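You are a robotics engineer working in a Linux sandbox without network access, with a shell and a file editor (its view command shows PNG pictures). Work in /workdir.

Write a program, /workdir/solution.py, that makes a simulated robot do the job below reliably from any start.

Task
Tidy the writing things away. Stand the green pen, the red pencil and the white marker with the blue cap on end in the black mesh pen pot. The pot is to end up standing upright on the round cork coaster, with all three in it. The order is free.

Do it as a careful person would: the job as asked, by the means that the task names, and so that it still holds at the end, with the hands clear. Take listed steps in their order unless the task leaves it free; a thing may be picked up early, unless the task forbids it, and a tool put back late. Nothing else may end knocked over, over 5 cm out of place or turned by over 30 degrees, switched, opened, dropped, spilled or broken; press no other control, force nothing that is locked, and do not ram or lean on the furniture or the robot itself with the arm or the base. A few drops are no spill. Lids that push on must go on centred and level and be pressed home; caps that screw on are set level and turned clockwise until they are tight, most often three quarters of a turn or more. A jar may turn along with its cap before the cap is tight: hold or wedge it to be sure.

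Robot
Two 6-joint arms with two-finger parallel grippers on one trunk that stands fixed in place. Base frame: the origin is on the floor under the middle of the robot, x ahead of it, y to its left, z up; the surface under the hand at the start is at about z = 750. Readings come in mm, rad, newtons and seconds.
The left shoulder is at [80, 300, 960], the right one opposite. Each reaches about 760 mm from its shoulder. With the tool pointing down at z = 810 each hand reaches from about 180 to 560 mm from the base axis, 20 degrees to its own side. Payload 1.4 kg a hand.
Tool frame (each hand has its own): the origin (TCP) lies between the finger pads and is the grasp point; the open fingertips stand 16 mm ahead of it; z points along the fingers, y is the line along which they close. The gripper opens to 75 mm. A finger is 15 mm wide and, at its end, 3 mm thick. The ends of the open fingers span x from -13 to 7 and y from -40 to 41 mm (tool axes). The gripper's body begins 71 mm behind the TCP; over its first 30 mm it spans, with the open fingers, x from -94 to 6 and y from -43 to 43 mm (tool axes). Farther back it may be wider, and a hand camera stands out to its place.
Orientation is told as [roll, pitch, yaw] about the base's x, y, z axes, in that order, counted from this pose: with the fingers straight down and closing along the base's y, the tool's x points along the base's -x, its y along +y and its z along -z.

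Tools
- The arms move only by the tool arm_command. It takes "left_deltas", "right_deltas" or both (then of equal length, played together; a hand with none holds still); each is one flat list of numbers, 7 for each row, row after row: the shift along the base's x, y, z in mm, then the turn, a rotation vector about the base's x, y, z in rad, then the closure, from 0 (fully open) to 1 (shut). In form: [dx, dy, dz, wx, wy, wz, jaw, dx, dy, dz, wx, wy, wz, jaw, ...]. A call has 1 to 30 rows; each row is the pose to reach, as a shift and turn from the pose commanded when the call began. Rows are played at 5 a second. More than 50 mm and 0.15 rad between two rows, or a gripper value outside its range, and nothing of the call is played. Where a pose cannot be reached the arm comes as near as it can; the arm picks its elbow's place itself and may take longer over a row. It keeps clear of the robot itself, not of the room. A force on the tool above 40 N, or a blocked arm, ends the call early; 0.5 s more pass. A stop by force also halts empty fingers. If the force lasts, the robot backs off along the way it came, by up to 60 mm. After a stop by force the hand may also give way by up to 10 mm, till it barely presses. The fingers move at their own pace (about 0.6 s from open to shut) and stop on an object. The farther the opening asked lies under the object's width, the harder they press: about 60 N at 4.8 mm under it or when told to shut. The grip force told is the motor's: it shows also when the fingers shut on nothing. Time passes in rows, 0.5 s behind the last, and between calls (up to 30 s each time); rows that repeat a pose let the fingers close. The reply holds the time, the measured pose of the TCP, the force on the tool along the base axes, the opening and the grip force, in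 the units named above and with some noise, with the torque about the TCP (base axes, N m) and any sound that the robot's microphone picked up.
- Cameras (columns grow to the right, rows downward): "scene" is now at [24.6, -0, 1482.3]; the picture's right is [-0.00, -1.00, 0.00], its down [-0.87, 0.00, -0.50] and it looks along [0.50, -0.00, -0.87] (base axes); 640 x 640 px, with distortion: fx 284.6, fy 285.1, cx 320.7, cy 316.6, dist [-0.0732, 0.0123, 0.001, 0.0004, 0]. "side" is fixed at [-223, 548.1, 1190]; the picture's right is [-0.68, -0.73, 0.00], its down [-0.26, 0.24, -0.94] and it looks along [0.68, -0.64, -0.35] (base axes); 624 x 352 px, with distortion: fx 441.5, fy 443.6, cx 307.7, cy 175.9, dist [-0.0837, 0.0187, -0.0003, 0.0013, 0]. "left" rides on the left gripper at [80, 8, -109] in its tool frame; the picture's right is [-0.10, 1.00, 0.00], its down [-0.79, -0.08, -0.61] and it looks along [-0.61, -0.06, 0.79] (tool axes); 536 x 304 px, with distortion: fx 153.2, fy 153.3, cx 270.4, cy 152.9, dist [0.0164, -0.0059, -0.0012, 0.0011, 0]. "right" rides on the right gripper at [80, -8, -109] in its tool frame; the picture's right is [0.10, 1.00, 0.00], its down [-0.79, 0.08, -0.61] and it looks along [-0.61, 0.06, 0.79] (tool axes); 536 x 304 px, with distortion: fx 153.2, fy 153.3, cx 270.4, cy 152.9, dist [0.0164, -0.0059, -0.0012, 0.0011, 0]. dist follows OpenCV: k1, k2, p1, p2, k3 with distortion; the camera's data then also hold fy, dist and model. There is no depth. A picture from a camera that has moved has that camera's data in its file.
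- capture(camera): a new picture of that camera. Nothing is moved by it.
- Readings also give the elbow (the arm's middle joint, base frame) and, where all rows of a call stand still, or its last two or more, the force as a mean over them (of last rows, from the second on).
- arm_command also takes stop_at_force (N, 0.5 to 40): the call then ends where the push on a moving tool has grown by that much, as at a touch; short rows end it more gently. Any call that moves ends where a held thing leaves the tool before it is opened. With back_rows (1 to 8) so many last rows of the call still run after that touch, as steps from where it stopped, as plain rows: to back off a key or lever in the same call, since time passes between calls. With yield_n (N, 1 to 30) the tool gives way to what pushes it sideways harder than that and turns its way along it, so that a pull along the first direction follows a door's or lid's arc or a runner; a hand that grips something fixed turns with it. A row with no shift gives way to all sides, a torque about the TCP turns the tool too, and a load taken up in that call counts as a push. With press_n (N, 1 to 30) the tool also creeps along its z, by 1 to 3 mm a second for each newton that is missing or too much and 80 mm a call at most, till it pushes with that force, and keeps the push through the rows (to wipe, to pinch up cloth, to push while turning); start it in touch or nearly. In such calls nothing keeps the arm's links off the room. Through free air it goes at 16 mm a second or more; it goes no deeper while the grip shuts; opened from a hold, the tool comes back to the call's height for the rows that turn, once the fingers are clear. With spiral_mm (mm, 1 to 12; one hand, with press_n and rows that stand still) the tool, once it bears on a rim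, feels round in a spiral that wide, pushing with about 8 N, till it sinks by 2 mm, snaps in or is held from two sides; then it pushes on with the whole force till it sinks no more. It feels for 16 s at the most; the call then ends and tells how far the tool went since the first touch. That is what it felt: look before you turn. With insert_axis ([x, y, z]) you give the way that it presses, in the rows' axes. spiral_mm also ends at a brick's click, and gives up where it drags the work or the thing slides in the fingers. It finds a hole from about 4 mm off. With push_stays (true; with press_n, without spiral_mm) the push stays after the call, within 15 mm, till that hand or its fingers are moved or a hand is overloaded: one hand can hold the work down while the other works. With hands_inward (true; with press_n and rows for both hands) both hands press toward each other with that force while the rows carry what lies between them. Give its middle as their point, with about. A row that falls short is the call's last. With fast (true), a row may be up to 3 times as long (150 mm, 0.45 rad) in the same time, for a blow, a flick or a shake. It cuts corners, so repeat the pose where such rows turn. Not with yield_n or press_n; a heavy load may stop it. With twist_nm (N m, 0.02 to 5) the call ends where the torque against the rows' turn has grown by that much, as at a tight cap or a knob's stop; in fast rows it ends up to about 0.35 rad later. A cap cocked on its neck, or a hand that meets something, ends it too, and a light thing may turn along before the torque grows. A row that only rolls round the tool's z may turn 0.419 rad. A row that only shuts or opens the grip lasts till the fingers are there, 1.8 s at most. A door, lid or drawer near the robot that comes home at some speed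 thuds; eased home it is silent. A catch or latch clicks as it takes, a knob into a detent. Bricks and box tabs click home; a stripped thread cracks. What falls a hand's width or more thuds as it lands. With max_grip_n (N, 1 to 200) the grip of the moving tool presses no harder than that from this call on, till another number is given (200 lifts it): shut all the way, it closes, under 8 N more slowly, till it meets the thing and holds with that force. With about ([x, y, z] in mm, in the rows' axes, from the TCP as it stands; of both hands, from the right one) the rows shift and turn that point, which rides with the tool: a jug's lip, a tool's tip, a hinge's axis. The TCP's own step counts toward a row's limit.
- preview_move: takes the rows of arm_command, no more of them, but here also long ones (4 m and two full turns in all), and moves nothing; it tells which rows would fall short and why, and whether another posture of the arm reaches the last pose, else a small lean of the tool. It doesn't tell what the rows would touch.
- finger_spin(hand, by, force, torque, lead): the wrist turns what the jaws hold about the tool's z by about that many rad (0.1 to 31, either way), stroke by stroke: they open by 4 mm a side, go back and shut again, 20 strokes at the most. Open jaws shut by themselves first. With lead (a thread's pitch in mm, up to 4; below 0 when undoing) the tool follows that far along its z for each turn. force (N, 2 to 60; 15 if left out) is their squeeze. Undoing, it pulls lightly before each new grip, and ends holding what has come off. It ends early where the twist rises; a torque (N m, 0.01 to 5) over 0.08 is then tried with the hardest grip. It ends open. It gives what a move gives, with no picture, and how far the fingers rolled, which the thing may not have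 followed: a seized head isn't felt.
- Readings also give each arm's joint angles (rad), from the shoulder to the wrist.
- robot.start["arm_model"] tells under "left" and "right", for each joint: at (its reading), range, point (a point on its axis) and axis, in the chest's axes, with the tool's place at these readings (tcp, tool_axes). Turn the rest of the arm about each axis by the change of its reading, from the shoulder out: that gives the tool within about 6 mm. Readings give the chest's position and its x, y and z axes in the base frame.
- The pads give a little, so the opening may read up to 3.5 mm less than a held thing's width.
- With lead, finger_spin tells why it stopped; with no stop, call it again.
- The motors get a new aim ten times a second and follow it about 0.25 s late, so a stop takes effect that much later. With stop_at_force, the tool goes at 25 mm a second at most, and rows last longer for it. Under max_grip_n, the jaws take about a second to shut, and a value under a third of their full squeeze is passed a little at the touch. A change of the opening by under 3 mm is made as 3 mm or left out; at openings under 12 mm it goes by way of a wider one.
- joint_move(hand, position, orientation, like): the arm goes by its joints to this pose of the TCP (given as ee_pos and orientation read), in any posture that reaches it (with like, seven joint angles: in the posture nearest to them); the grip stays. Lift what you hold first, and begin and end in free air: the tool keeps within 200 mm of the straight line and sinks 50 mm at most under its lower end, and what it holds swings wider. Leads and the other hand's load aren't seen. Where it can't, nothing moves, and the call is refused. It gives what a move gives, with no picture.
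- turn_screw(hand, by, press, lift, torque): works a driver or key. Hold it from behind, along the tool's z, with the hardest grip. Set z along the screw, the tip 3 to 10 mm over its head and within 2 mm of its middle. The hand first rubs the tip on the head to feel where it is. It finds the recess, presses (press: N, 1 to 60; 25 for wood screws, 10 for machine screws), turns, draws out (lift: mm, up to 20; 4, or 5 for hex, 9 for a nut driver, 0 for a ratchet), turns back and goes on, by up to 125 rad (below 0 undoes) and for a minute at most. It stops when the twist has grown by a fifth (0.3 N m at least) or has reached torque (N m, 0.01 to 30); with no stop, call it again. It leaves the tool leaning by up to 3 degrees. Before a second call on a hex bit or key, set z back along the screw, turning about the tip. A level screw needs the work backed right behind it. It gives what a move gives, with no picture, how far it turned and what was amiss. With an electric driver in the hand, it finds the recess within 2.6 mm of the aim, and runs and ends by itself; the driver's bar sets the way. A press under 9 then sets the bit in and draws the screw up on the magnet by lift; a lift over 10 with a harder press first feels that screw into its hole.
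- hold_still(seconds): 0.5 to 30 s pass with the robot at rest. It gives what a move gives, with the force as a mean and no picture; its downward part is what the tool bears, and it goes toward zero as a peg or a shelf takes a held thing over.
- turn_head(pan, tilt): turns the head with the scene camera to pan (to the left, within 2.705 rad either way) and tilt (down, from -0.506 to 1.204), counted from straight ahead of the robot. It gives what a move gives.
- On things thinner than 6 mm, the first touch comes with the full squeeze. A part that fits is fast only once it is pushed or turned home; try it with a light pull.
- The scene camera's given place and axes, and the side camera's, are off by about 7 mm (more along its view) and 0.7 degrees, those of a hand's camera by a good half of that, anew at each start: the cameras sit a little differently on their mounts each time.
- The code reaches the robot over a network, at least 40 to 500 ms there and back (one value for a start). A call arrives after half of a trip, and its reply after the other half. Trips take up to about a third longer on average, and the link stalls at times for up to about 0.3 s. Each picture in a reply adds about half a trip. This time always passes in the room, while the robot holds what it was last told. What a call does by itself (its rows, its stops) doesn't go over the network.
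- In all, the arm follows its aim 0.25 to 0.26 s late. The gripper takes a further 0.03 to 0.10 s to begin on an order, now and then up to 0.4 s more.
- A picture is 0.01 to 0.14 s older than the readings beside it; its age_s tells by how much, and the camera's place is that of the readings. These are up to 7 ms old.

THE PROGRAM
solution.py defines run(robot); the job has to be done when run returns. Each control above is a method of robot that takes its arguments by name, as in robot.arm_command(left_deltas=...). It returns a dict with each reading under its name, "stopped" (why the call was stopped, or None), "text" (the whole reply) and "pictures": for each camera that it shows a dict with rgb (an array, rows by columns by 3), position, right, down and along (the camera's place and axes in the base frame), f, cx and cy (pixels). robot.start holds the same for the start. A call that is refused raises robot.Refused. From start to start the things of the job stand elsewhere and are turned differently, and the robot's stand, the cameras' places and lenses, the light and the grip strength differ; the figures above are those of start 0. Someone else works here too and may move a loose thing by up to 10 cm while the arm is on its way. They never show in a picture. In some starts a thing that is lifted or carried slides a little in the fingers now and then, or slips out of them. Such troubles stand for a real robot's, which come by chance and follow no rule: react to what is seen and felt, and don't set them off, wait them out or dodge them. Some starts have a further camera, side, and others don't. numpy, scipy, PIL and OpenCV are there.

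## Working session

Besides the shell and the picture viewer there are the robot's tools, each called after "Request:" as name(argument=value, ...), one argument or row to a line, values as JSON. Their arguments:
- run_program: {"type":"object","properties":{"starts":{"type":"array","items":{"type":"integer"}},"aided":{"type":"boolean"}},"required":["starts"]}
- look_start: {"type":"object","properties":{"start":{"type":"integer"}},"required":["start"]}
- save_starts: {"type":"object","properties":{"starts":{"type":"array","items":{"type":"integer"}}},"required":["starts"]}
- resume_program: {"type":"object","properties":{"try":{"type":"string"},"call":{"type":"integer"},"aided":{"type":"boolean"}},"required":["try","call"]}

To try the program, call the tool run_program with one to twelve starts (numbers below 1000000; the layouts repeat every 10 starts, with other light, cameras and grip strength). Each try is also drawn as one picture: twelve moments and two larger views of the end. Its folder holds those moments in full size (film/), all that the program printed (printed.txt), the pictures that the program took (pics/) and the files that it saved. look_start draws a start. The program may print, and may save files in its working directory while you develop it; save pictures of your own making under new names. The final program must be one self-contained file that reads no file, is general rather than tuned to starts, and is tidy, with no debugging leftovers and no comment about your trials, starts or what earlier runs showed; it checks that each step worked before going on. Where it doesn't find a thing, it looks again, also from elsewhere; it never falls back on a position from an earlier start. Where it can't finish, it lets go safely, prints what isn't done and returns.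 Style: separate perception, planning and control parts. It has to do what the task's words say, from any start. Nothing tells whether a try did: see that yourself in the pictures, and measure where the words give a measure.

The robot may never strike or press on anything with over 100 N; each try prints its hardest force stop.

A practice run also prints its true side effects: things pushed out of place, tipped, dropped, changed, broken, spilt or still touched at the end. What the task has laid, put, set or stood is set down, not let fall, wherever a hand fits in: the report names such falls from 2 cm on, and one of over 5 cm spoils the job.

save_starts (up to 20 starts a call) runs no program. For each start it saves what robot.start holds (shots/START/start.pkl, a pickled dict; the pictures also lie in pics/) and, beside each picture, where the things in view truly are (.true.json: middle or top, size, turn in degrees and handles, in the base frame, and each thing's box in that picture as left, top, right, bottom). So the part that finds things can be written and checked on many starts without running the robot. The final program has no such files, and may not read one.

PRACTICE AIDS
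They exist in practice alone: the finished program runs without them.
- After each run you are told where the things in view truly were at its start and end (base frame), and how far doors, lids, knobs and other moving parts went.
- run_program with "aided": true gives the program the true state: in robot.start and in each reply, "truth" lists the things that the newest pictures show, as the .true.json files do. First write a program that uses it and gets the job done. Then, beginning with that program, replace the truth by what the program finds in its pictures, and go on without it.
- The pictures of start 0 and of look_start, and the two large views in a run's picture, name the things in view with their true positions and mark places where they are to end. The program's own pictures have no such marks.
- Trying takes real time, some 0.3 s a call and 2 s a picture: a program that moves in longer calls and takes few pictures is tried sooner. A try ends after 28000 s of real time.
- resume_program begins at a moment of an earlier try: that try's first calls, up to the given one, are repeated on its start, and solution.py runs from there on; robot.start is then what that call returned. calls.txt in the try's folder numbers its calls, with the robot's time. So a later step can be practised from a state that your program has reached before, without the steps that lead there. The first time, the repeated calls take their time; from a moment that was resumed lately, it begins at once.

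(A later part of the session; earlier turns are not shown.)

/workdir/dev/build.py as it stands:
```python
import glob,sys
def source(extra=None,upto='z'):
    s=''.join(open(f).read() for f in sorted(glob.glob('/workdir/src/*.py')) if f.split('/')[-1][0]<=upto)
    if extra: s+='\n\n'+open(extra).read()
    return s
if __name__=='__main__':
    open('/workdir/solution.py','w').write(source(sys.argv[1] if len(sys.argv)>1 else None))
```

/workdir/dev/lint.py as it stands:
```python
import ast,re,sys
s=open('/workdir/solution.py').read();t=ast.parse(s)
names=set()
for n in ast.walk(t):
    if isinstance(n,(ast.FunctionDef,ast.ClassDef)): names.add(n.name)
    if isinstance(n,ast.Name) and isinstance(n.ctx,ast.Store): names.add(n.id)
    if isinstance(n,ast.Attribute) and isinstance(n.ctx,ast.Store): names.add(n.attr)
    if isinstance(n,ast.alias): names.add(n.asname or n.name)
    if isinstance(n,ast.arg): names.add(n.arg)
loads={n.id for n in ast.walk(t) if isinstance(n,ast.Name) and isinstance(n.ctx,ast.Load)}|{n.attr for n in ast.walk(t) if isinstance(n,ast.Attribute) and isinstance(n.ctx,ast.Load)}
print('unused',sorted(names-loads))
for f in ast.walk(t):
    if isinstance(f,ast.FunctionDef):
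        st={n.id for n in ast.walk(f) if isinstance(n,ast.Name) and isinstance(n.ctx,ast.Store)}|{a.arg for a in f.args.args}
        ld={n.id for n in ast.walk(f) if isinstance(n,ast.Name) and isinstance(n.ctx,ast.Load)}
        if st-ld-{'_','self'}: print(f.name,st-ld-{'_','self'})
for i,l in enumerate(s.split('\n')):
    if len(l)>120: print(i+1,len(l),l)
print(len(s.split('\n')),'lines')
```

```bash
cd /workdir && cat src/h_job.py
```

```text
# ======================================================================
# The job
# ======================================================================

class Job:
    """Surveys the desk, does the next thing that is wanting, and surveys again.

    While the pot is carried, underside is its place in the carrying hand's tool frame.
    """

    MOST_STEPS, MOST_TRIES, MOST_SHIFTS, MOST_STAGINGS, MOST_CARRIES = 30, 6, 2, 3, 3
    ROD_GRIP_N, POT_GRIP_N = 30, 30
    CENTRED, ON_COASTER = 7.0, 10.0

    def __init__(self, robot):
        self.robot = robot
        self.arms = {hand: Arm(robot, hand) for hand in HANDS}
        self.eyes = Eyes(robot, self.arms)
        self.scene = Scene()
        self.underside = None
        self.failed = {thing: [] for thing in (*KINDS, "pot")}
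        self.shifts, self.stagings, self.carries = Counter(), 0, 0

    # ---- moving about

    def other(self, arm):
        return next(other for other in self.arms.values() if other is not arm)

    def space(self, arm, without=(), keep_off=()):
        """The free space of an arm, with the other where it is and clear of further spheres."""
        other = np.concatenate([self.other(arm).spheres, *keep_off])
        return Space(arm.kin, self.eyes.desk, self.scene, other, without)

    def spaces(self, *without):
        return {hand: self.space(arm, without) for hand, arm in self.arms.items()}

    def travel(self, arm, postures, width=None):
        """Takes a free route to the first posture that has one, and tells which; the fingers may go to a new width."""
        width = arm.opening if width is None else width
        for index, posture in enumerate(postures):
            path = self.space(arm).route(arm.posture, posture, max(width, arm.width), arm.load)
            if path is not None:
                arm.opening = width
                arm.follow(path, BRISK if arm.held is None else LADEN)
                return index
        raise NoRoute(f"no free route for the {arm.hand} arm")

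    def go_to(self, arm, pose, width=None):
        self.travel(arm, [arm.kin.solve(pose)[0]], width)

    def park(self, arm):
        posture = plan_parking(arm.hand, self.space(arm))
        if arm.miss(arm.kin.pose(posture)) > 35:
            self.travel(arm, [posture])
        if arm.opening < OPEN - 3:
            arm.open(OPEN)

    def park_both(self):
        """Parks the arms in whichever order is free."""
        first, second = self.arms.values()
        with suppress(NoRoute):
            self.park(first)
        self.park(second)
        self.park(first)

    def watch(self, arm, targets, worker_poses=(), distance=250.0, anew=False):
        """Brings a hand's camera to where it sees the targets and is clear of the other arm at its poses.

        With anew, that has to be some way from where the camera is.
        """
        worker = self.other(arm)
        covers = [worker.kin.spheres(worker.kin.solve(pose)[0], 30) for pose in worker_poses] or [worker.spheres]
        space = self.space(arm, keep_off=covers)
        postures = plan_lookout(space, arm.model.mount, arm.half_field, targets, covers[-1], arm.posture, distance)
        if anew:
            eye = arm.model.mount.p
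            postures = postures[norm(arm.kin.pose(postures).apply(eye) - arm.pose.apply(eye)) > 90]
        with suppress(NoRoute):
            self.travel(arm, postures[:3], OPEN)

    # ---- looking

    def survey(self):
        """Reads the whole desk with the arms out of the way; looks from elsewhere for what does not show."""
        self.park_both()
        views, last = self.eyes.survey(self.scene.coaster), self.scene
        self.scene = read_scene(views, self.eyes.desk, last)
        for arm, targets in self.search_places():
            self.watch(arm, targets)
            views += self.eyes.look(arm)[:-1]
            self.scene = read_scene(views, self.eyes.desk, last)
            self.park(arm)

    def search_places(self):
        """Arms and what they are to look at, for as long as something does not show."""
        desk = self.eyes.desk
        for arm in self.arms.values():
            if self.scene.pot is not None and (self.scene.missing() or self.scene.presumed):
                yield arm, pot_outline(self.scene.pot)
        for sideways in (130, -130, 330, -330):
            if self.scene.missing():
                place = desk_places(desk).mean(0) + sideways * np.cross(UP, desk.inward)
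                yield self.arms["left" if place[1] > 0 else "right"], places_around(place, 70, 70)

    def wanting(self):
        """What is not done, in words."""
        scene = self.scene
        wanting = [f"the {name} was not found" for name in scene.missing()]
        wanting += [f"the {kind.name} is not in the pot" for kind in scene.lying]
        if self.pot_astray():
            wanting.append("the pot is not on the middle of the coaster")
        return wanting

    def pot_astray(self):
        scene, allowed = self.scene, self.CENTRED if self.carries < self.MOST_CARRIES else self.ON_COASTER
        return scene.pot is not None and scene.coaster is not None and scene.off_centre() > allowed

    def follow_pot(self, views):
        """Finds the pot and what stands in it again; tells how far it is from where it was."""
        scene, before = self.scene, self.scene.pot
        pot = find_pot(views, places_around(before, 150, 4), scene.ground)
        if pot is None:
            raise Setback("the pot is not to be seen")
        scene.move_pot(pot)
        for kind, rod in scene.potted.items():
            found = find_potted(views, kind, pot, rod)
            scene.potted[kind] = found.rod if found else rod
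        return norm(pot - before)

    def follow_rod(self, views, kind, tolerance):
        """Finds a lying rod again, which has to be about where it was."""
        before = self.scene.lying[kind]
        found = find_lying(views, kind, lambda points: within_reach(self.eyes.desk, points), before)
        if found is None:
            raise Setback(f"the {kind.name} is not to be seen")
        self.scene.lying[kind] = found.rod
        if norm(found.rod.ends - before.ends).max() > tolerance:
            raise Setback(f"the {kind.name} is not where it was")
        return found.rod

    def measure_held(self, arm, views):
        """Finds how the rod sits in the fingers now; tells whether it was seen."""
        found = find_held(views, arm.pose, arm.held, self.scene.pot)
        if found:
            arm.held = found.rod.moved(arm.pose.inverse())
        return found is not None

    # ---- rods

    def pick(self, arm, grasp):
        kind = grasp.held.kind
        self.go_to(arm, hovering(arm.kin, grasp.pose(self.scene.lying[kind])), grasp.width)
        views = self.eyes.look(arm)
        rod = self.follow_rod(views, kind, 25)
        if pick_merit(self.space(arm, [kind]), grasp, rod, spare=0.0) is None:
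            raise Setback(f"the fingers do not fit round the {kind.name}")
        try:
            arm.slide(skimming(grasp.pose(rod), kind))
            view = self.eyes.hand(arm)
            if view:
                rod = self.follow_rod([view], kind, 12)
            arm.slide(grasp.pose(rod).shifted(2 * UP), tolerance=3.0)
            arm.touch_down()
            if grasp.roll:
                arm.open(2 * kind.radius + 5 + 20 * abs(grasp.skew))
                arm.touch_down()
            arm.grip(self.ROD_GRIP_N)
            arm.held = grasp.made_at(arm.pose, rod)
            self.check_grip(arm)
        except Setback:
            arm.open(grasp.width)
            arm.slide(hovering(arm.kin, arm.pose))
            raise
        del self.scene.lying[kind]
        arm.slide(hovering(arm.kin, arm.pose, 40))
        self.check_grip(arm)

    @staticmethod
    def check_grip(arm):
        if not arm.grips_rod():
            raise Setback(f"the {arm.held.kind.name} is not in the fingers")

    def watch_insertion(self, arm, held, insertion, also=(), anew=False):
        targets = np.concatenate([pot_outline(self.scene.pot), held.moved(insertion.hover).spheres[::2, :3]])
        self.watch(self.other(arm), targets, (*also, insertion.away, insertion.seated, insertion.hover), anew=anew)

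    def insert(self, arm, insertion):
        """Stands the held rod in the pot, with the other hand's camera looking on."""
        kind, onlooker, unseen = arm.held.kind, self.other(arm), 0
        for _ in range(6):
            self.go_to(arm, insertion.hover)
            self.check_grip(arm)
            views = self.eyes.look(onlooker)
            pot_moved = self.follow_pot(views) > 30
            if not self.measure_held(arm, views):
                unseen += 1
                if unseen > 2:
                    raise Setback(f"the {kind.name} is not to be seen in the fingers")
                self.watch_insertion(arm, arm.held, insertion, anew=True)
                continue
            if pot_moved:
                self.park(onlooker)
            insertion = plan_insertion(self.space(arm), self.scene, arm.held, insertion)
            if insertion is None:
                raise Setback(f"the {kind.name} cannot go into the pot as it is held")
            if pot_moved:
                self.watch_insertion(arm, arm.held, insertion)
            elif arm.miss(insertion.hover) < 22 and self.lower(arm, insertion):
                return
        raise Setback(f"the {kind.name} could not be brought over the pot")

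    def lower(self, arm, insertion):
        """Lowers the rod and lets it go on the pot's floor; if it does not get there, draws it out again."""
        up, kind = unit(insertion.hover.p - insertion.seated.p), arm.held.kind
        arm.slide(insertion.hover, tolerance=3.5)
        seated = False
        try:
            arm.slide(insertion.seated.shifted(9 * up))
            self.check_grip(arm)
            views = self.eyes.look(self.other(arm))
            self.follow_pot(views)
            self.measure_held(arm, views)
            foot = min(arm.held.moved(arm.pose).ends - self.scene.pot, key=lambda end: end[2])
            if norm(foot[:2]) < POT_INSIDE + 3 and foot[2] < 30:
                arm.touch_down(-up)
                self.scene.potted[kind], seated = arm.held.moved(arm.pose), True
        finally:
            if seated or not arm.grips_rod():
                arm.open(release_width(kind))
                arm.slide(arm.pose.shifted(insertion.away.p - insertion.seated.p))
            else:
                arm.slide(insertion.hover)
        return seated

    def lay(self, arm):
        """Lays the held rod on a free part of the desk, toward the pot."""
        with suppress(NoRoute):
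            self.park(self.other(arm))
        poses = plan_laying(self.space(arm), arm.held, self.scene.pot)[:40:8]
        pose = poses[self.travel(arm, [arm.kin.solve(hovering(arm.kin, pose, 40))[0] for pose in poses])]
        self.eyes.hand(arm)
        arm.slide(pose.shifted(6 * UP))
        self.put_down(arm)

    @staticmethod
    def put_down(arm):
        arm.touch_down()
        arm.open(release_width(arm.held.kind))
        arm.slide(hovering(arm.kin, arm.pose))

    def pot_rod(self, grasp, insertion):
        arm = self.arms[grasp.hand]
        at_rod = grasp.pose(self.scene.lying[grasp.held.kind])
        self.watch_insertion(arm, grasp.held, insertion, (at_rod, hovering(arm.kin, at_rod)))
        self.pick(arm, grasp)
        self.insert(arm, insertion)

    def shift_rod(self, grasp):
        """Brings a rod that cannot go into the pot from where it lies to a better place."""
        arm = self.arms[grasp.hand]
        self.pick(arm, grasp)
        self.lay(arm)
        self.shifts[grasp.held.kind] += 1

    # ---- the pot

    def plan_carrying(self, goal, hands=HANDS, like=None):
        spaces, bare_spaces = self.spaces(*self.scene.potted), self.spaces("pot")
        plans = [plan_carry(hand, spaces[hand], bare_spaces[hand], self.scene, goal, self.failed["pot"], like)
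                 for hand in hands]
        return max(filter(None, plans), key=lambda plan: plan.merit, default=None)

    def take_pot(self, arm, carry):
        """Brings the fingers down on either side of the pot's wall and shuts them."""
        for _ in range(4):
            self.go_to(arm, backed(carry.pose(self.scene.pot), RIM_APPROACH), RIM_WIDTH)
            if self.follow_pot(self.eyes.look(arm, self.other(arm))) > 30:
                raise Setback("the pot is not where it was")
            carry = self.plan_carrying(carry.goal, [arm.hand], carry)
            if carry is None:
                raise Setback("no free place on the pot's rim")
            if arm.miss(backed(carry.pose(self.scene.pot), RIM_APPROACH)) < 22:
                break
        else:
            raise Setback("the hand could not be brought over the pot's rim")
        try:
            arm.slide(backed(carry.pose(self.scene.pot), 42))
            if self.follow_pot(self.eyes.look(arm, self.other(arm))) > 8:
                raise Setback("the pot is not where it was")
            arm.slide(backed(carry.pose(self.scene.pot), 40), tolerance=2.5)
            arm.slide(carry.pose(self.scene.pot), tolerance=3.0)
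            arm.grip(self.POT_GRIP_N)
            if not arm.grips_wall():
                raise Setback("the fingers have not shut on the pot's wall alone")
        except Setback:
            self.leave_pot(arm)
            raise
        return carry

    @staticmethod
    def leave_pot(arm):
        arm.open(RIM_WIDTH - 6)
        arm.slide(backed(arm.pose, RIM_APPROACH))

    @staticmethod
    def haul(arm, goal):
        """Takes the pot to a tool pose in short legs, and goes back at once if it drags or slides."""
        legs = straight(arm.pose, goal, int(arm.miss(goal) / 34) + 2)
        for k in range(1, len(legs.p)):
            arm.slide(legs[k])
            if arm.miss(legs[k]) > 14 or not arm.grip_unchanged():
                arm.retrace()
                raise Setback("the pot drags, or has slid in the fingers")

    def measure_hanging(self, arm, views):
        """Finds how the pot hangs in the fingers now; tells its place and lean."""
        found = find_carried_pot(views, arm.pose.apply(self.underside))
        if found is None or found[2] < self.scene.ground(found) + 2 or not arm.grip_unchanged():
            raise Setback("the pot does not hang firmly in the fingers")
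        self.underside = arm.pose.inverse().apply(found[:3])
        return found[:3], at_height(found[3:], 0)

    def bring_pot(self, arm, carry, onto_coaster):
        """Lifts the pot and brings it low over the desk to just above the goal, looking as it goes."""
        scene, goal = self.scene, carry.goal
        lift = POT_LIFT + 14 * bool(scene.lying)
        arm.slide(arm.pose.shifted(lift * UP), tolerance=6.0)
        for _ in range(9):
            views = self.eyes.look(arm, self.other(arm))
            pot, lean = self.measure_hanging(arm, views)
            if onto_coaster:
                seen = find_coaster(views, places_around(goal, 130, 3), pot)
                goal = scene.coaster = goal if seen is None else seen
            aim = at_height(landing_aim(goal, lean, arm.outward), DESK_Z + lift + POT_RADIUS * norm(lean))
            to_go = norm((aim - pot)[:2])
            if to_go < 2.5:
                break
            if to_go > 20 and pot[2] < aim[2] - 7:
                self.haul(arm, arm.pose.shifted((aim - pot)[2] * UP))
            left = 105 * (to_go > 140)
            R = carry.pose(aim, 1 - left / max(norm(goal - scene.pot), 105)).R
            tool = Pose(aim + left * unit(at_height(pot - aim, 0)) - R @ self.underside, R)
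            self.haul(arm, tool)
            if to_go < 20 and arm.miss(tool) > 2:
                arm.slide(tool, tolerance=2.0)
        pot = arm.pose.apply(self.underside)
        arm.slide(arm.pose.shifted(-max(pot[2] - scene.ground(pot) - 5, 0) * UP))

    def set_down(self, arm):
        """Lets the pot sink straight down until it stands, and leaves it."""
        pot = arm.pose.apply(self.underside)
        self.scene.move_pot(at_height(pot, self.scene.ground(pot)))
        try:
            if arm.width > 1.0:
                arm.touch_down(way=np.clip(pot[2] - self.scene.pot[2] - 8, 0, 45))
        finally:
            self.leave_pot(arm)

    def carry_pot(self, carry, onto_coaster):
        """Carries the pot to the carry's goal, with the other hand's camera looking on."""
        arm, start, goal = self.arms[carry.hand], self.scene.pot, carry.goal
        poses = [carry.pose((start + goal) / 2 + POT_LIFT * UP, 0.5)]
        poses += [backed(carry.pose(*end), back) for end in ((start, 0), (goal, 1)) for back in (RIM_APPROACH, 0)]
        self.watch(self.other(arm), np.concatenate([pot_outline(goal), pot_outline(start)[::2]]), poses, 290)
        carry = self.take_pot(arm, carry)
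        self.underside = arm.pose.inverse().apply(self.scene.pot)
        try:
            self.bring_pot(arm, carry, onto_coaster)
        finally:
            self.set_down(arm)
        self.shifts.clear()
        self.carries += onto_coaster

    # ---- the whole

    def attempt(self, thing, step, plan, *details):
        """Does a step with a thing, and remembers the plan if it fails."""
        try:
            step(plan, *details)
        except Setback:
            self.failed[thing].append(plan)
            raise
        return True

    def stage_pot(self):
        """Carries the pot to a free place where both hands get at it; False if that cannot be."""
        if self.stagings >= self.MOST_STAGINGS:
            return False
        carry = next(filter(None, map(self.plan_carrying, staging_places(self.eyes.desk, self.scene))), None)
        self.stagings += 1
        return carry is not None and self.attempt("pot", self.carry_pot, carry, False)

    def next_step(self):
        """Does the first thing that can be done; False if there is none."""
        scene, failed = self.scene, self.failed
        if scene.pot is None:
            return False
        rods = sorted((rod for kind, rod in scene.lying.items() if len(failed[kind]) < self.MOST_TRIES),
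                      key=lambda rod: len(failed[rod.kind]) // 3)
        for rod in rods:
            plan = plan_potting(self.spaces(rod.kind), scene, rod, failed[rod.kind])
            if plan:
                return self.attempt(rod.kind, self.pot_rod, *plan)
        for rod in rods:
            grasp = self.shifts[rod.kind] < self.MOST_SHIFTS and any_grasp(self.spaces(rod.kind), rod, failed[rod.kind])
            if grasp:
                return self.attempt(rod.kind, self.shift_rod, grasp)
        if any(any_grasp(self.spaces(rod.kind, "pot"), rod, []) for rod in rods) and self.stage_pot():
            return True
        if not self.pot_astray() or scene.room_for_pot(scene.coaster) < 3 or len(failed["pot"]) >= 2 * self.MOST_TRIES:
            return False
        carry = self.plan_carrying(scene.coaster)
        if carry:
            return self.attempt("pot", self.carry_pot, carry, True)
        return scene.off_centre() > self.ON_COASTER and self.stage_pot()

    def free_hands(self):
        """Lays down what a hand still holds; straight down, if there is no way to a free place."""
        for arm in self.arms.values():
            if arm.grips_rod():
                try:
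                    self.lay(arm)
                except NoRoute:
                    height = np.min(arm.held.moved(arm.pose).ends[:, 2]) - DESK_Z
                    arm.slide(arm.pose.shifted(-max(height - 25, 0) * UP))
                    self.put_down(arm)
            elif arm.held is not None:
                arm.open(release_width(arm.held.kind))

    def tidy(self):
        """Works until all is done or nothing more can be; tells what is wanting."""
        for steps_left in range(self.MOST_STEPS, -1, -1):
            try:
                if self.eyes.desk is None:
                    self.eyes.face_desk()
                self.free_hands()
                self.survey()
                if not (self.wanting() and steps_left > 2 and self.next_step()):
                    break
            except (Setback, ValueError, np.linalg.LinAlgError, cv2.error) as setback:
                print(f"Trying again: {setback}")
        return self.wanting()


def run(robot):
    wanting = Job(robot).tidy()
    print("Not done: " + "; ".join(wanting) if wanting else "Done: all three stand in the pot, the pot on the coaster.")
```

```bash
cd /workdir && ls runs | tail -15 && cat runs/*18_50*/printed.txt | cut -c1-200 | tail -30; cd dev; python3 tr.py 18_50 107 200 | cut -c1-220 | head -100
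```

```text
016_start44
017_start45
017_start46
018_start47
018_start48
018_start49
018_start50
018_start51
018_start52
018_start53
018_start54
018_start55
018_start56
018_start57
018_start58
107 r15 fix 0.84 [0.4 1.2 1.1][-0.1 0.1 -0.1] coaster[1 11 0] pot[-5 10 0] coaster[0 11 0] pot[-5 10 0] potted:marker[-9 10 -1](186) potted:pen[-8 9 2](24) potted:pencil[-5 10 1](263) carry_pot follow w=74.9 f=[-4 2 -1] 
108 r15 w=74.9 f=[-2 3 1] 
109 l13 follow w=22.0 f=[-4 2 0] 
111 fix 0.89 [-1.1 4.9 -3.2][1.0 -0.0 0.1] 
112 fix 0.87 [1.9 1.8 0.2][-0.4 -0.5 0.2] 
113 l6 pot[-5 9 0] potted:marker[-4 10 -0](62) potted:pen NONE potted:pencil[-3 10 -1](237) slide miss[-1.0 -0.6 0.2][0.2 0.4 0.3] w=22.0 f=[-4 2 0] 
115 fix 0.90 [-0.7 1.7 -1.0][0.1 -0.2 -0.0] 
116 fix 0.87 [0.6 0.3 -0.2][-0.0 -0.1 0.0] 
117 l2 pot[-5 9 0] potted:marker[-2 9 -1](59) potted:pen NONE potted:pencil[-3 10 -0](195) slide miss[-0.5 0.8 -1.7][0.3 0.1 0.2] w=22.0 f=[-2 0 1] 
118 l2 follow w=22.0 f=[2 0 -0] 
119 l2 follow w=22.0 f=[1 -0 -1] 
120 l6 slide miss[0.1 -1.6 1.9][-0.2 -0.2 -0.3] w=22.0 f=[-4 2 1] 
121 l7 grip w=7.0 f=[-3 2 2]  <pencil [564 113 826] y-167 t56> <pen pot [548 116 799] y84 t1> <pen [562 120 814] y-97 t79> <marker pen [548 130 820] y75 t72>
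122 l4 slide miss[-0.5 -0.5 -0.8][-0.1 0.4 0.0] w=7.0 f=[1 -0 -4]  <pencil [556 115 831] y-169 t54> <pen pot [540 119 806] y84 t2> <pen [554 123 820] y-101 t77> <marker pen [540 133 827] y69 t71>
123 l3 follow w=7.0 f=[2 -0 -3]  <pencil [562 111 844] y-167 t56> <pen pot [547 114 818] y84 t0> <pen [560 119 833] y-98 t78> <marker pen [547 129 839] y74 t71>
125 fix 0.90 [-0.6 0.6 -1.4][0.1 0.2 -0.1] 
126 fix 0.86 [0.5 -0.4 -0.2][-0.0 -0.0 -0.0] 
127 l5 carried_pot[-6 10 2] coaster[-0 12 0] slide miss[0.5 -1.2 6.3][-0.1 -0.3 0.4] w=5.9 f=[-5 2 -0]  <pencil [560 74 852] y-173 t59> <pen pot [546 81 825] y78 t4> <pen [559 84 840] y-98 t81> <marker pen [545 95 845] y
128 l5 w=5.9 f=[1 -2 -3]  <pencil [565 103 850] y-171 t59> <pen pot [551 109 823] y80 t4> <pen [564 114 838] y-95 t82> <marker pen [550 124 843] y81 t74>
129 l16 touch_down w=5.9 f=[-1 0 3]  <pencil [572 102 831] y-168 t61> <pen pot [558 108 803] y80 t7> <pen [571 112 818] y-92 t84> <marker pen [557 123 823] y87 t75>
130 l4 open w=16.1 f=[-0 0 0]  <pencil [570 97 825] y176 t55> <pen pot [556 106 799] y70 t0> <pen [570 107 813] y-111 t79> <marker pen [558 119 819] y62 t72>
131 l10 slide miss[3.0 -1.3 7.2][-0.2 -0.6 -0.1] w=16.1 f=[5 -2 0] 
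132 l13 follow w=16.1 f=[4 0 2] 
133 l4 open w=74.9 f=[2 -0 0] 
134 r15 follow w=74.9 f=[3 -2 -0] 
135 r15 w=74.9 f=[3 -2 1] 
137 coaster[1 11 0] 
138 fix 0.84 [-0.0 0.2 0.6][-0.0 0.0 0.1] 
139 r15 fix 0.84 [0.3 0.3 0.6][-0.0 0.0 -0.3] coaster[-0 11 0] pot[-7 10 0] coaster[0 12 0] pot[-7 10 0] potted:marker[-8 12 0](194) potted:pen[-12 10 3](23) potted:pencil[-7 10 1](253) carry_pot follow w=74.9 f=[-4 2 -0
140 r15 w=74.9 f=[-6 4 1] 
141 l16 follow w=21.7 f=[-8 1 -1] 
143 fix 0.90 [0.1 2.1 -0.6][-0.1 -0.2 0.2] 
144 fix 0.87 [0.3 -0.1 0.0][-0.0 -0.0 -0.0] 
145 l6 pot[-7 10 0] potted:marker[-5 11 -0](91) potted:pen NONE potted:pencil[-6 10 0](320) slide miss[-0.2 -0.4 0.9][0.1 -0.2 -0.2] w=21.7 f=[-5 2 -0] 
147 fix 0.90 [0.5 1.2 0.3][-0.1 -0.1 0.0] 
148 fix 0.87 [0.2 -0.1 -0.1][-0.0 -0.0 -0.0] 
149 l2 pot[-6 10 0] potted:marker[-3 10 -1](72) potted:pen NONE potted:pencil[-5 10 -0](198) slide miss[0.7 -0.5 0.9][0.1 -0.4 -0.1] w=21.7 f=[-4 1 1] 
150 l6 slide miss[-0.2 -0.5 -1.4][0.2 -0.1 0.1] w=21.7 f=[-5 2 1] 
151 l7 grip w=7.3 f=[-2 2 1]  <pencil [569 92 825] y172 t55> <pen pot [555 103 799] y66 t0> <pen [567 104 813] y-112 t80> <marker pen [557 116 820] y63 t73>
152 l4 slide miss[-1.3 0.3 -2.7][0.2 1.0 0.3] w=5.9 f=[-0 1 -4]  <pencil [558 78 829] y143 t62> <pen pot [556 99 800] y59 t1> <pen [573 94 816] y-123 t79> <marker pen [565 108 822] y81 t74>
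153 l3 follow w=5.6 f=[-0 0 -4]  <pencil [562 82 833] y135 t59> <pen pot [557 98 806] y60 t2> <pen [567 101 820] y-107 t93> <marker pen [559 114 827] y103 t67>
155 fix 0.88 [0.1 1.4 -0.8][0.1 0.1 0.0] 
156 fix 0.87 [0.2 -0.3 0.0][-0.0 0.0 -0.0] 
157 l13 carried_pot[-4 9 1] touch_down w=5.6 f=[-1 1 2]  <pencil [570 79 829] y134 t61> <pen pot [566 94 802] y60 t4> <pen [576 97 816] y-103 t96> <marker pen [567 110 822] y108 t66>
158 l4 open w=15.7 f=[-2 0 -1]  <pencil [569 76 827] y131 t58> <pen pot [566 92 801] y60 t3> <pen [575 95 815] y-104 t93> <marker pen [565 107 821] y113 t69>
159 l10 slide miss[3.0 -1.1 5.3][-0.4 -0.2 0.1] w=15.7 f=[5 -2 -0]  <pen [573 95 815] y-104 t93>
160 l16 follow w=15.7 f=[5 1 2] 
161 l4 open w=74.9 f=[0 -0 1] 
162 r15 follow w=74.9 f=[4 -3 0] 
163 r15 w=74.9 f=[2 -1 1] 
165 coaster[0 11 0] 
166 fix 0.85 [-0.4 0.7 -0.6][-0.1 -0.1 -0.0] 
167 l14 fix 0.85 [0.1 0.3 0.4][0.0 -0.0 -0.2] coaster[0 12 0] pot[-4 12 -2] coaster[0 12 0] pot[-4 12 -2] potted:marker[-9 11 -2](130) potted:pen[-4 12 1](79) potted:pencil[-7 10 0](248) carry_pot follow w=74.9 f=[-1 1 -
168 l14 w=74.9 f=[-2 2 -1] 
169 r21 follow w=22.0 f=[-5 -2 -1] 
171 fix 0.86 [-2.6 -2.7 -4.8][0.1 0.5 0.2] 
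172 fix 0.89 [3.8 -2.6 1.0][0.6 0.1 0.2] 
173 r6 pot[-4 11 -2] potted:marker[-8 11 -3](102) potted:pen[-7 11 0](115) potted:pencil[-6 10 -0](365) slide miss[-1.1 2.4 -0.4][0.2 -0.5 0.5] w=22.0 f=[-7 -4 -0] 
175 fix 0.89 [-1.3 -1.9 0.0][0.2 -0.2 0.0] 
176 fix 0.88 [1.8 -0.8 0.2][0.2 0.3 0.2] 
177 r2 pot[-4 11 -2] potted:marker[-7 11 -3](81) potted:pen[-6 12 1](89) potted:pencil[-6 10 -0](313) slide miss[-0.3 0.4 -0.7][-0.1 0.3 -0.0] w=22.0 f=[-12 -7 -1] 
178 r2 follow w=22.0 f=[-10 -5 -1] 
179 r6 slide miss[-1.6 0.6 -0.2][-0.2 0.2 0.1] w=22.0 f=[-12 -8 1] 
180 r7 grip w=5.9 f=[-2 -2 0]  <pencil [574 84 828] y144 t56> <pen pot [567 98 802] y66 t2> <pen [578 104 816] y-90 t78> <marker pen [565 111 822] y116 t69>
181 r4 slide miss[2.4 1.8 3.9][0.2 -0.2 -0.1] w=5.9 f=[-3 -2 -3]  <pencil [566 79 829] y148 t54> <pen pot [557 93 802] y66 t2> <pen [569 99 816] y-95 t75> <marker pen [557 106 822] y108 t68>
182 r4 follow w=5.9 f=[0 0 -4]  <pencil [575 85 850] y144 t55> <pen pot [567 100 824] y65 t1> <pen [579 106 838] y-91 t77> <marker pen [566 113 844] y114 t69>
184 fix 0.90 [-2.0 -0.9 -0.3][-0.2 0.0 0.3] 
185 fix 0.88 [0.3 -0.2 -0.8][0.0 -0.0 0.1] 
186 r5 carried_pot[-5 11 1] coaster[0 11 0] slide miss[-1.3 1.9 -1.3][-0.2 0.0 -0.2] w=5.6 f=[6 5 -2]  <pencil [566 59 848] y145 t55> <pen pot [558 74 822] y66 t1> <pen [570 80 836] y-92 t77> <marker pen [557 87 842] y11
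187 r5 slide miss[0.4 0.3 0.6][0.2 -0.0 0.1] w=5.6 f=[0 1 -3]  <pencil [562 27 850] y145 t55> <pen pot [553 42 823] y66 t1> <pen [565 48 837] y-92 t77> <marker pen [552 55 844] y113 t69>
188 r5 slide miss[1.5 0.8 1.9][0.3 -0.3 -0.0] w=5.6 f=[6 4 -2]  <pencil [556 -2 849] y145 t55> <pen pot [548 12 823] y66 t1> <pen [559 18 837] y-92 t76> <marker pen [546 26 843] y113 t69>
189 r5 slide miss[-0.3 -0.5 1.4][0.3 0.1 -0.0] w=5.6 f=[5 2 -4]  <pencil [547 -33 847] y146 t54> <pen pot [538 -19 821] y66 t1> <pen [550 -13 835] y-93 t76> <marker pen [537 -5 842] y112 t69>
190 r5 slide miss[-1.4 -1.6 2.5][0.5 -0.2 0.0] w=5.6 f=[-1 1 -3]  <pencil [539 -64 848] y146 t54> <pen pot [531 -49 822] y66 t1> <pen [543 -43 836] y-93 t76> <marker pen [530 -36 843] y112 t69>
192 fix 0.77 [-0.3 0.5 2.8][-0.6 -0.1 0.5] 
193 fix 0.85 [1.1 -1.1 0.3][0.2 0.1 0.1] 
194 r4 carried_pot[-3 13 2] coaster[0 12 0] slide miss[-1.0 0.7 3.7][0.1 0.2 -0.0] w=5.6 f=[5 1 -2]  <pencil [533 -91 850] y145 t54> <pen pot [525 -76 824] y66 t1> <pen [537 -70 838] y-94 t76> <marker pen [524 -63 845] y
195 r4 slide miss[-0.8 0.2 5.0][0.4 -0.2 0.0] w=5.6 f=[4 2 -2]  <pencil [527 -117 850] y145 t54> <pen pot [519 -102 824] y66 t1> <pen [531 -96 838] y-93 t76> <marker pen [518 -89 845] y111 t70>
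196 r4 slide miss[-5.2 -1.0 3.2][0.0 0.5 0.3] w=5.6 f=[-1 0 -4]  <pencil [516 -142 847] y146 t53> <pen pot [507 -128 822] y66 t1> <pen [520 -122 835] y-94 t75> <marker pen [507 -115 842] y110 t69>
197 r4 slide miss[0.4 -0.0 6.4][0.4 -0.4 0.3] w=5.6 f=[4 1 -2]  <pencil [517 -167 850] y145 t54> <pen pot [508 -152 824] y66 t1> <pen [520 -147 838] y-93 t76> <marker pen [507 -139 845] y112 t69>
199 fix 0.76 [0.3 -1.7 -0.6][-0.0 0.3 0.1] 
200 fix 0.85 [1.1 -0.9 0.6][0.1 0.1 -0.0] cat: 'runs/*18_50*/printed.txt': No such file or directory
```

```bash
cd /workdir && cat src/g_control.py
```

```text
# ======================================================================
# Control: the arms and the cameras
# ======================================================================

class Setback(Exception):
    """A step did not work out; the job looks at the desk again and plans anew."""


class NoRoute(Setback):
    """An arm has no free way to where it is wanted, and has not moved."""


@dataclass(frozen=True)
class Pace:
    """The most that a row may shift and turn."""
    shift: float
    angle: float


BRISK, LADEN, GENTLE = Pace(38, 0.11), Pace(28, 0.1), Pace(13, 0.05)


class Arm:
    """Moves one hand to true poses, making up for the joints' friction and for the error of their readings.

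    The lead is how far each joint's command lies beyond its reading.
    """

    FRICTION_LEAD = np.array([4, 9, 6.5, 6.5, 5.5, 5]) / 1000
    MOST_ROWS, ROW_SHIFT, ROW_TURN = 27, 48.0, 0.145

    def __init__(self, robot, hand):
        start = robot.start
        self.robot, self.hand = robot, hand
        self.kin = Kinematics(start["arm_model"][hand], start["chest position"])
        read = Pose(np.array(start[f"{hand}_ee_pos"], float),
                    Rotation.from_euler("xyz", start[f"{hand}_orientation"]).as_matrix() @ TOOL_DOWN)
        view = View(start["pictures"][hand])
        self.model = HandModel(self.kin, read.inverse() @ view.pose)
        self.half_field = 0.88 * view.size / 2 / view.focal
        self.readings, self.lead = self.kin.posture(start[f"{hand}_joint angles"]), np.zeros(6)
        self.width, self.opening = float(start[f"{hand}_gripper_width"]), OPEN
        self.held = self.trail = self.gripped_width = None

    @property
    def pose(self):
        return self.model.tool(self.readings)

    @property
    def posture(self):
        return self.kin.solve(self.pose)[0]

    @property
    def spheres(self):
        return self.kin.spheres(self.posture, self.width)

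    @property
    def outward(self):
        """The level way from the shoulder to the hand."""
        return at_height(self.pose.p - self.kin.base, 0)

    @property
    def load(self):
        return None if self.held is None else self.held.spheres

    def grips_rod(self):
        return self.held is not None and -4.5 < self.width - 2 * self.held.kind.radius < 4

    def grips_wall(self):
        return 1.0 < self.width < 8.0

    def grip_unchanged(self):
        return abs(self.width - self.gripped_width) < 0.9

    def play(self, commands, **options):
        """Sends commanded postures as rows, with the present opening, and takes in the readings."""
        self.trail = np.vstack([self.readings + self.lead, commands])
        poses, jaw = self.kin.pose(self.trail), np.clip(1 - self.opening / OPEN, 0, 1)
        rows = [float(value) for k in range(len(commands)) for value in (*poses[0].step_to(poses[k + 1]), jaw)]
        try:
            reply = self.robot.arm_command(**{f"{self.hand}_deltas": rows}, **options)
        except self.robot.Refused as refusal:
            raise Setback(f"the {self.hand} arm's move was refused: {refusal}") from refusal
        self.width = float(reply[f"{self.hand}_gripper_width"])
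        self.readings = self.kin.posture(reply[f"{self.hand}_joint angles"])
        self.lead = np.clip(commands[-1] - self.readings, -self.FRICTION_LEAD, self.FRICTION_LEAD)
        if reply["stopped"]:
            self.lead = np.zeros(6)
            raise Setback(f"the {self.hand} arm was stopped: {reply['stopped']}")

    def stay(self, rows, **options):
        """Holds the posture, without the push that a touch has left."""
        lead = np.clip(self.lead, -self.FRICTION_LEAD, self.FRICTION_LEAD)
        self.play(np.tile(self.readings + lead, (rows, 1)), **options)

    def retrace(self):
        """Undoes the last call, and with it the push that has built up if the hand was held back."""
        self.lead = self.trail[-1] - self.readings
        self.play(self.trail[-2::-1])

    def readings_at(self, posture):
        """What the motors will read when the arm truly has this posture."""
        readings = posture
        for _ in range(3):
            readings = readings + np.clip(posture - self.kin.solve(self.model.tool(readings))[0], -0.15, 0.15)
        return readings

    def commands_for(self, path, way, count):
        """Commands for so many rows along a path of wanted readings, with an easy start and end."""
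        time = np.linspace(0, 1, count + 1)
        wanted = resampled(path, way, way[-1] * (time - 0.1 * np.sin(2 * np.pi * time)))
        lead, commands = self.lead, [self.readings + self.lead]
        for before, after in zip(wanted, wanted[1:]):
            lead = np.clip(lead + 12 * (after - before), -self.FRICTION_LEAD, self.FRICTION_LEAD)
            commands.append(after + lead)
        return np.array(commands)

    def follow(self, path, pace):
        """Goes along true postures that begin where the arm is."""
        path = subdivided(path, 8)
        way = way_along(self.kin, path, pace.shift / pace.angle)
        share = (way / way[-1])[:, None]
        path = path + (1 - share) * (self.readings - path[0]) + share * (self.readings_at(path[-1]) - path[-1])
        for count in itertools.count(int(1.45 * way[-1] / pace.shift) + 2):
            commands = self.commands_for(path, way, count)
            if np.diff(way_along(self.kin, commands, self.ROW_SHIFT / self.ROW_TURN)).max() < self.ROW_SHIFT:
                break
        for rows in np.array_split(commands[1:], -(-count // self.MOST_ROWS)):
            self.play(rows)

    def slide(self, goal, pace=GENTLE, tolerance=None):
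        """Goes straight to a true pose, and again while it misses by more than the tolerance."""
        for _ in range(1 if tolerance is None else 3):
            postures, margin = self.kin.solve(straight(self.pose, goal))
            if margin[1:].min() < min(margin[0], 0) - 0.07:
                raise Setback(f"the {self.hand} arm cannot go straight on from here")
            self.follow(postures, pace)
            if tolerance is not None and self.miss(goal) < tolerance:
                break

    def miss(self, goal):
        return norm(self.pose.step_to(goal) * np.repeat([1, 70], 3))

    def touch_down(self, direction=-UP, way=0.0):
        """Creeps on until the fingers, or what they hold, bear lightly on something, which may be some way off.

        That leaves the command beyond the touch, the farther the more the arm is stretched.
        """
        self.stay(11 + int(way / 3), press_n=2, insert_axis=[float(value) for value in direction])
        give = 2 + (norm(self.outward) / 120) ** 2
        pressed = self.kin.pose(self.readings + self.lead).shifted(give * direction)
        self.lead = self.kin.solve(pressed)[0] - self.readings

    def grip(self, force):
        self.opening = 0.0
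        self.stay(7, max_grip_n=force)
        self.gripped_width = self.width

    def open(self, width):
        self.opening, self.held = width, None
        self.stay(4)


class Eyes:
    """Takes pictures and gives them as views whose poses hold in the desk map's frame."""

    def __init__(self, robot, arms):
        self.robot, self.arms = robot, arms
        self.head_step = np.zeros(6)
        self.desk = None

    def picture(self, camera):
        return View(self.robot.capture(camera=camera)["pictures"][camera])

    def hide_robot(self, view, own=None):
        for arm in self.arms.values():
            tool, width = arm.pose, round(arm.width)
            if arm is own:
                view.hide_behind([tool.apply(part) for part in hand_parts(width, camera=False)], 2)
            else:
                links = [np.concatenate(np.linspace(*bone, 4)[:, None] + 36 * OCTAHEDRON)
                         for bone in arm.kin.bones(arm.posture)]
                view.hide_behind([tool.apply(part) for part in hand_parts(width)] + links, 4)

    def head(self):
        view = self.picture("scene")
        view.pose = view.pose.nudged(self.head_step)
        self.hide_robot(view)
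        return view

    def hand(self, arm):
        """The view of a hand's camera, or None if the desk's grain does not tell where it is."""
        view, model = self.picture(arm.hand), arm.model
        readings = arm.kin.solve(view.pose @ model.given_mount.inverse())[0]
        arm.readings, arm.lead = readings, arm.lead + arm.readings - readings
        if arm.opening > 25 and len(model.mount_shifts) < 7:
            shift = mount_shift(view, model.given_mount, arm.width)
            model.mount_shifts += [] if shift is None else [shift]
        view.pose = model.camera(readings)
        self.hide_robot(view, arm)
        fix = self.desk.locate(view, view.pose)
        if fix is None:
            return None
        model.learn(readings, fix)
        view.pose = fix.pose
        return view

    def look(self, *arms):
        """The views of these hands that can be placed, and the head's."""
        return [view for view in map(self.hand, arms) if view] + [self.head()]

    def map_desk(self, head, coaster):
        """Maps the desk without the coaster, whose raised edge would mislead a match."""
        self.desk = DeskMap(head)
        for place in (coaster, find_coaster([head], desk_places(self.desk))):
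            if place is not None:
                self.desk.keep(norm(self.desk.points - place) > COASTER_RADIUS + 16)

    def face_desk(self):
        self.robot.turn_head(pan=0.0, tilt=1.05)
        self.survey()

    def survey(self, coaster=None):
        """Views of all three cameras, after which the head's pose is refined and the desk mapped anew."""
        head = self.head()
        self.map_desk(head, coaster)
        views = {arm: self.hand(arm) for arm in self.arms.values()}
        step = head_correction([arm.model for arm in views], head.pose, self.head_step)
        self.head_step, head.pose = self.head_step + step, head.pose.nudged(step)
        self.map_desk(head, coaster)
        for arm, view in views.items():
            if view:
                view.pose = arm.model.fixes[-1].pose
        return [view for view in views.values() if view] + [head]
```

```bash
cd /workdir && python3 dev/build.py && python3 dev/lint.py; wc -l solution.py; python3 -c "import solution; print('ok')"; grep -n "truth\|open(\|pickle\|print(" solution.py; grep -n "#" solution.py | head -80
```

```text
unused ['_', '__getitem__', '__init__', '__matmul__', 'run']
2306 lines
2305 solution.py
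ok
1781:    def open(self, width):
1914:            arm.open(OPEN)
2023:                arm.open(2 * kind.radius + 5 + 20 * abs(grasp.skew))
2029:            arm.open(grasp.width)
2087:                arm.open(release_width(kind))
2106:        arm.open(release_width(arm.held.kind))
2160:        arm.open(RIM_WIDTH - 6)
2286:                arm.open(release_width(arm.held.kind))
2299:                print(f"Trying again: {setback}")
2305:    print("Not done: " + "; ".join(wanting) if wanting else "Done: all three stand in the pot, the pot on the coaster.")
23:# ======================================================================
24:# Geometry
25:# ======================================================================
147:# ======================================================================
148:# The things of the job
149:# ======================================================================
266:# ======================================================================
267:# The robot's shape and kinematics
268:# ======================================================================
436:# ======================================================================
437:# Perception: pictures
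438:# ======================================================================
586:# ======================================================================
587:# Perception: the desk's grain as a map that tells where a hand camera is
588:# ======================================================================
766:# ======================================================================
767:# Perception: finding the things in located pictures
768:# ======================================================================
1086:# ======================================================================
1087:# Perception: where the hands and the head camera really are
1088:# ======================================================================
1161:# ======================================================================
1162:# Planning: free space and routes
1163:# ======================================================================
1288:# ======================================================================
1289:# Planning: picking, standing and laying rods
1290:# ======================================================================
1477:# ======================================================================
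1478:# Planning: carrying the pot, and looking on
1479:# ======================================================================
1623:# ======================================================================
1624:# Control: the arms and the cameras
1625:# ======================================================================
1859:# ======================================================================
1860:# The job
1861:# ======================================================================
1882:    # ---- moving about
1939:    # ---- looking
2006:    # ---- rods
2123:    # ---- the pot
2232:    # ---- the whole
```

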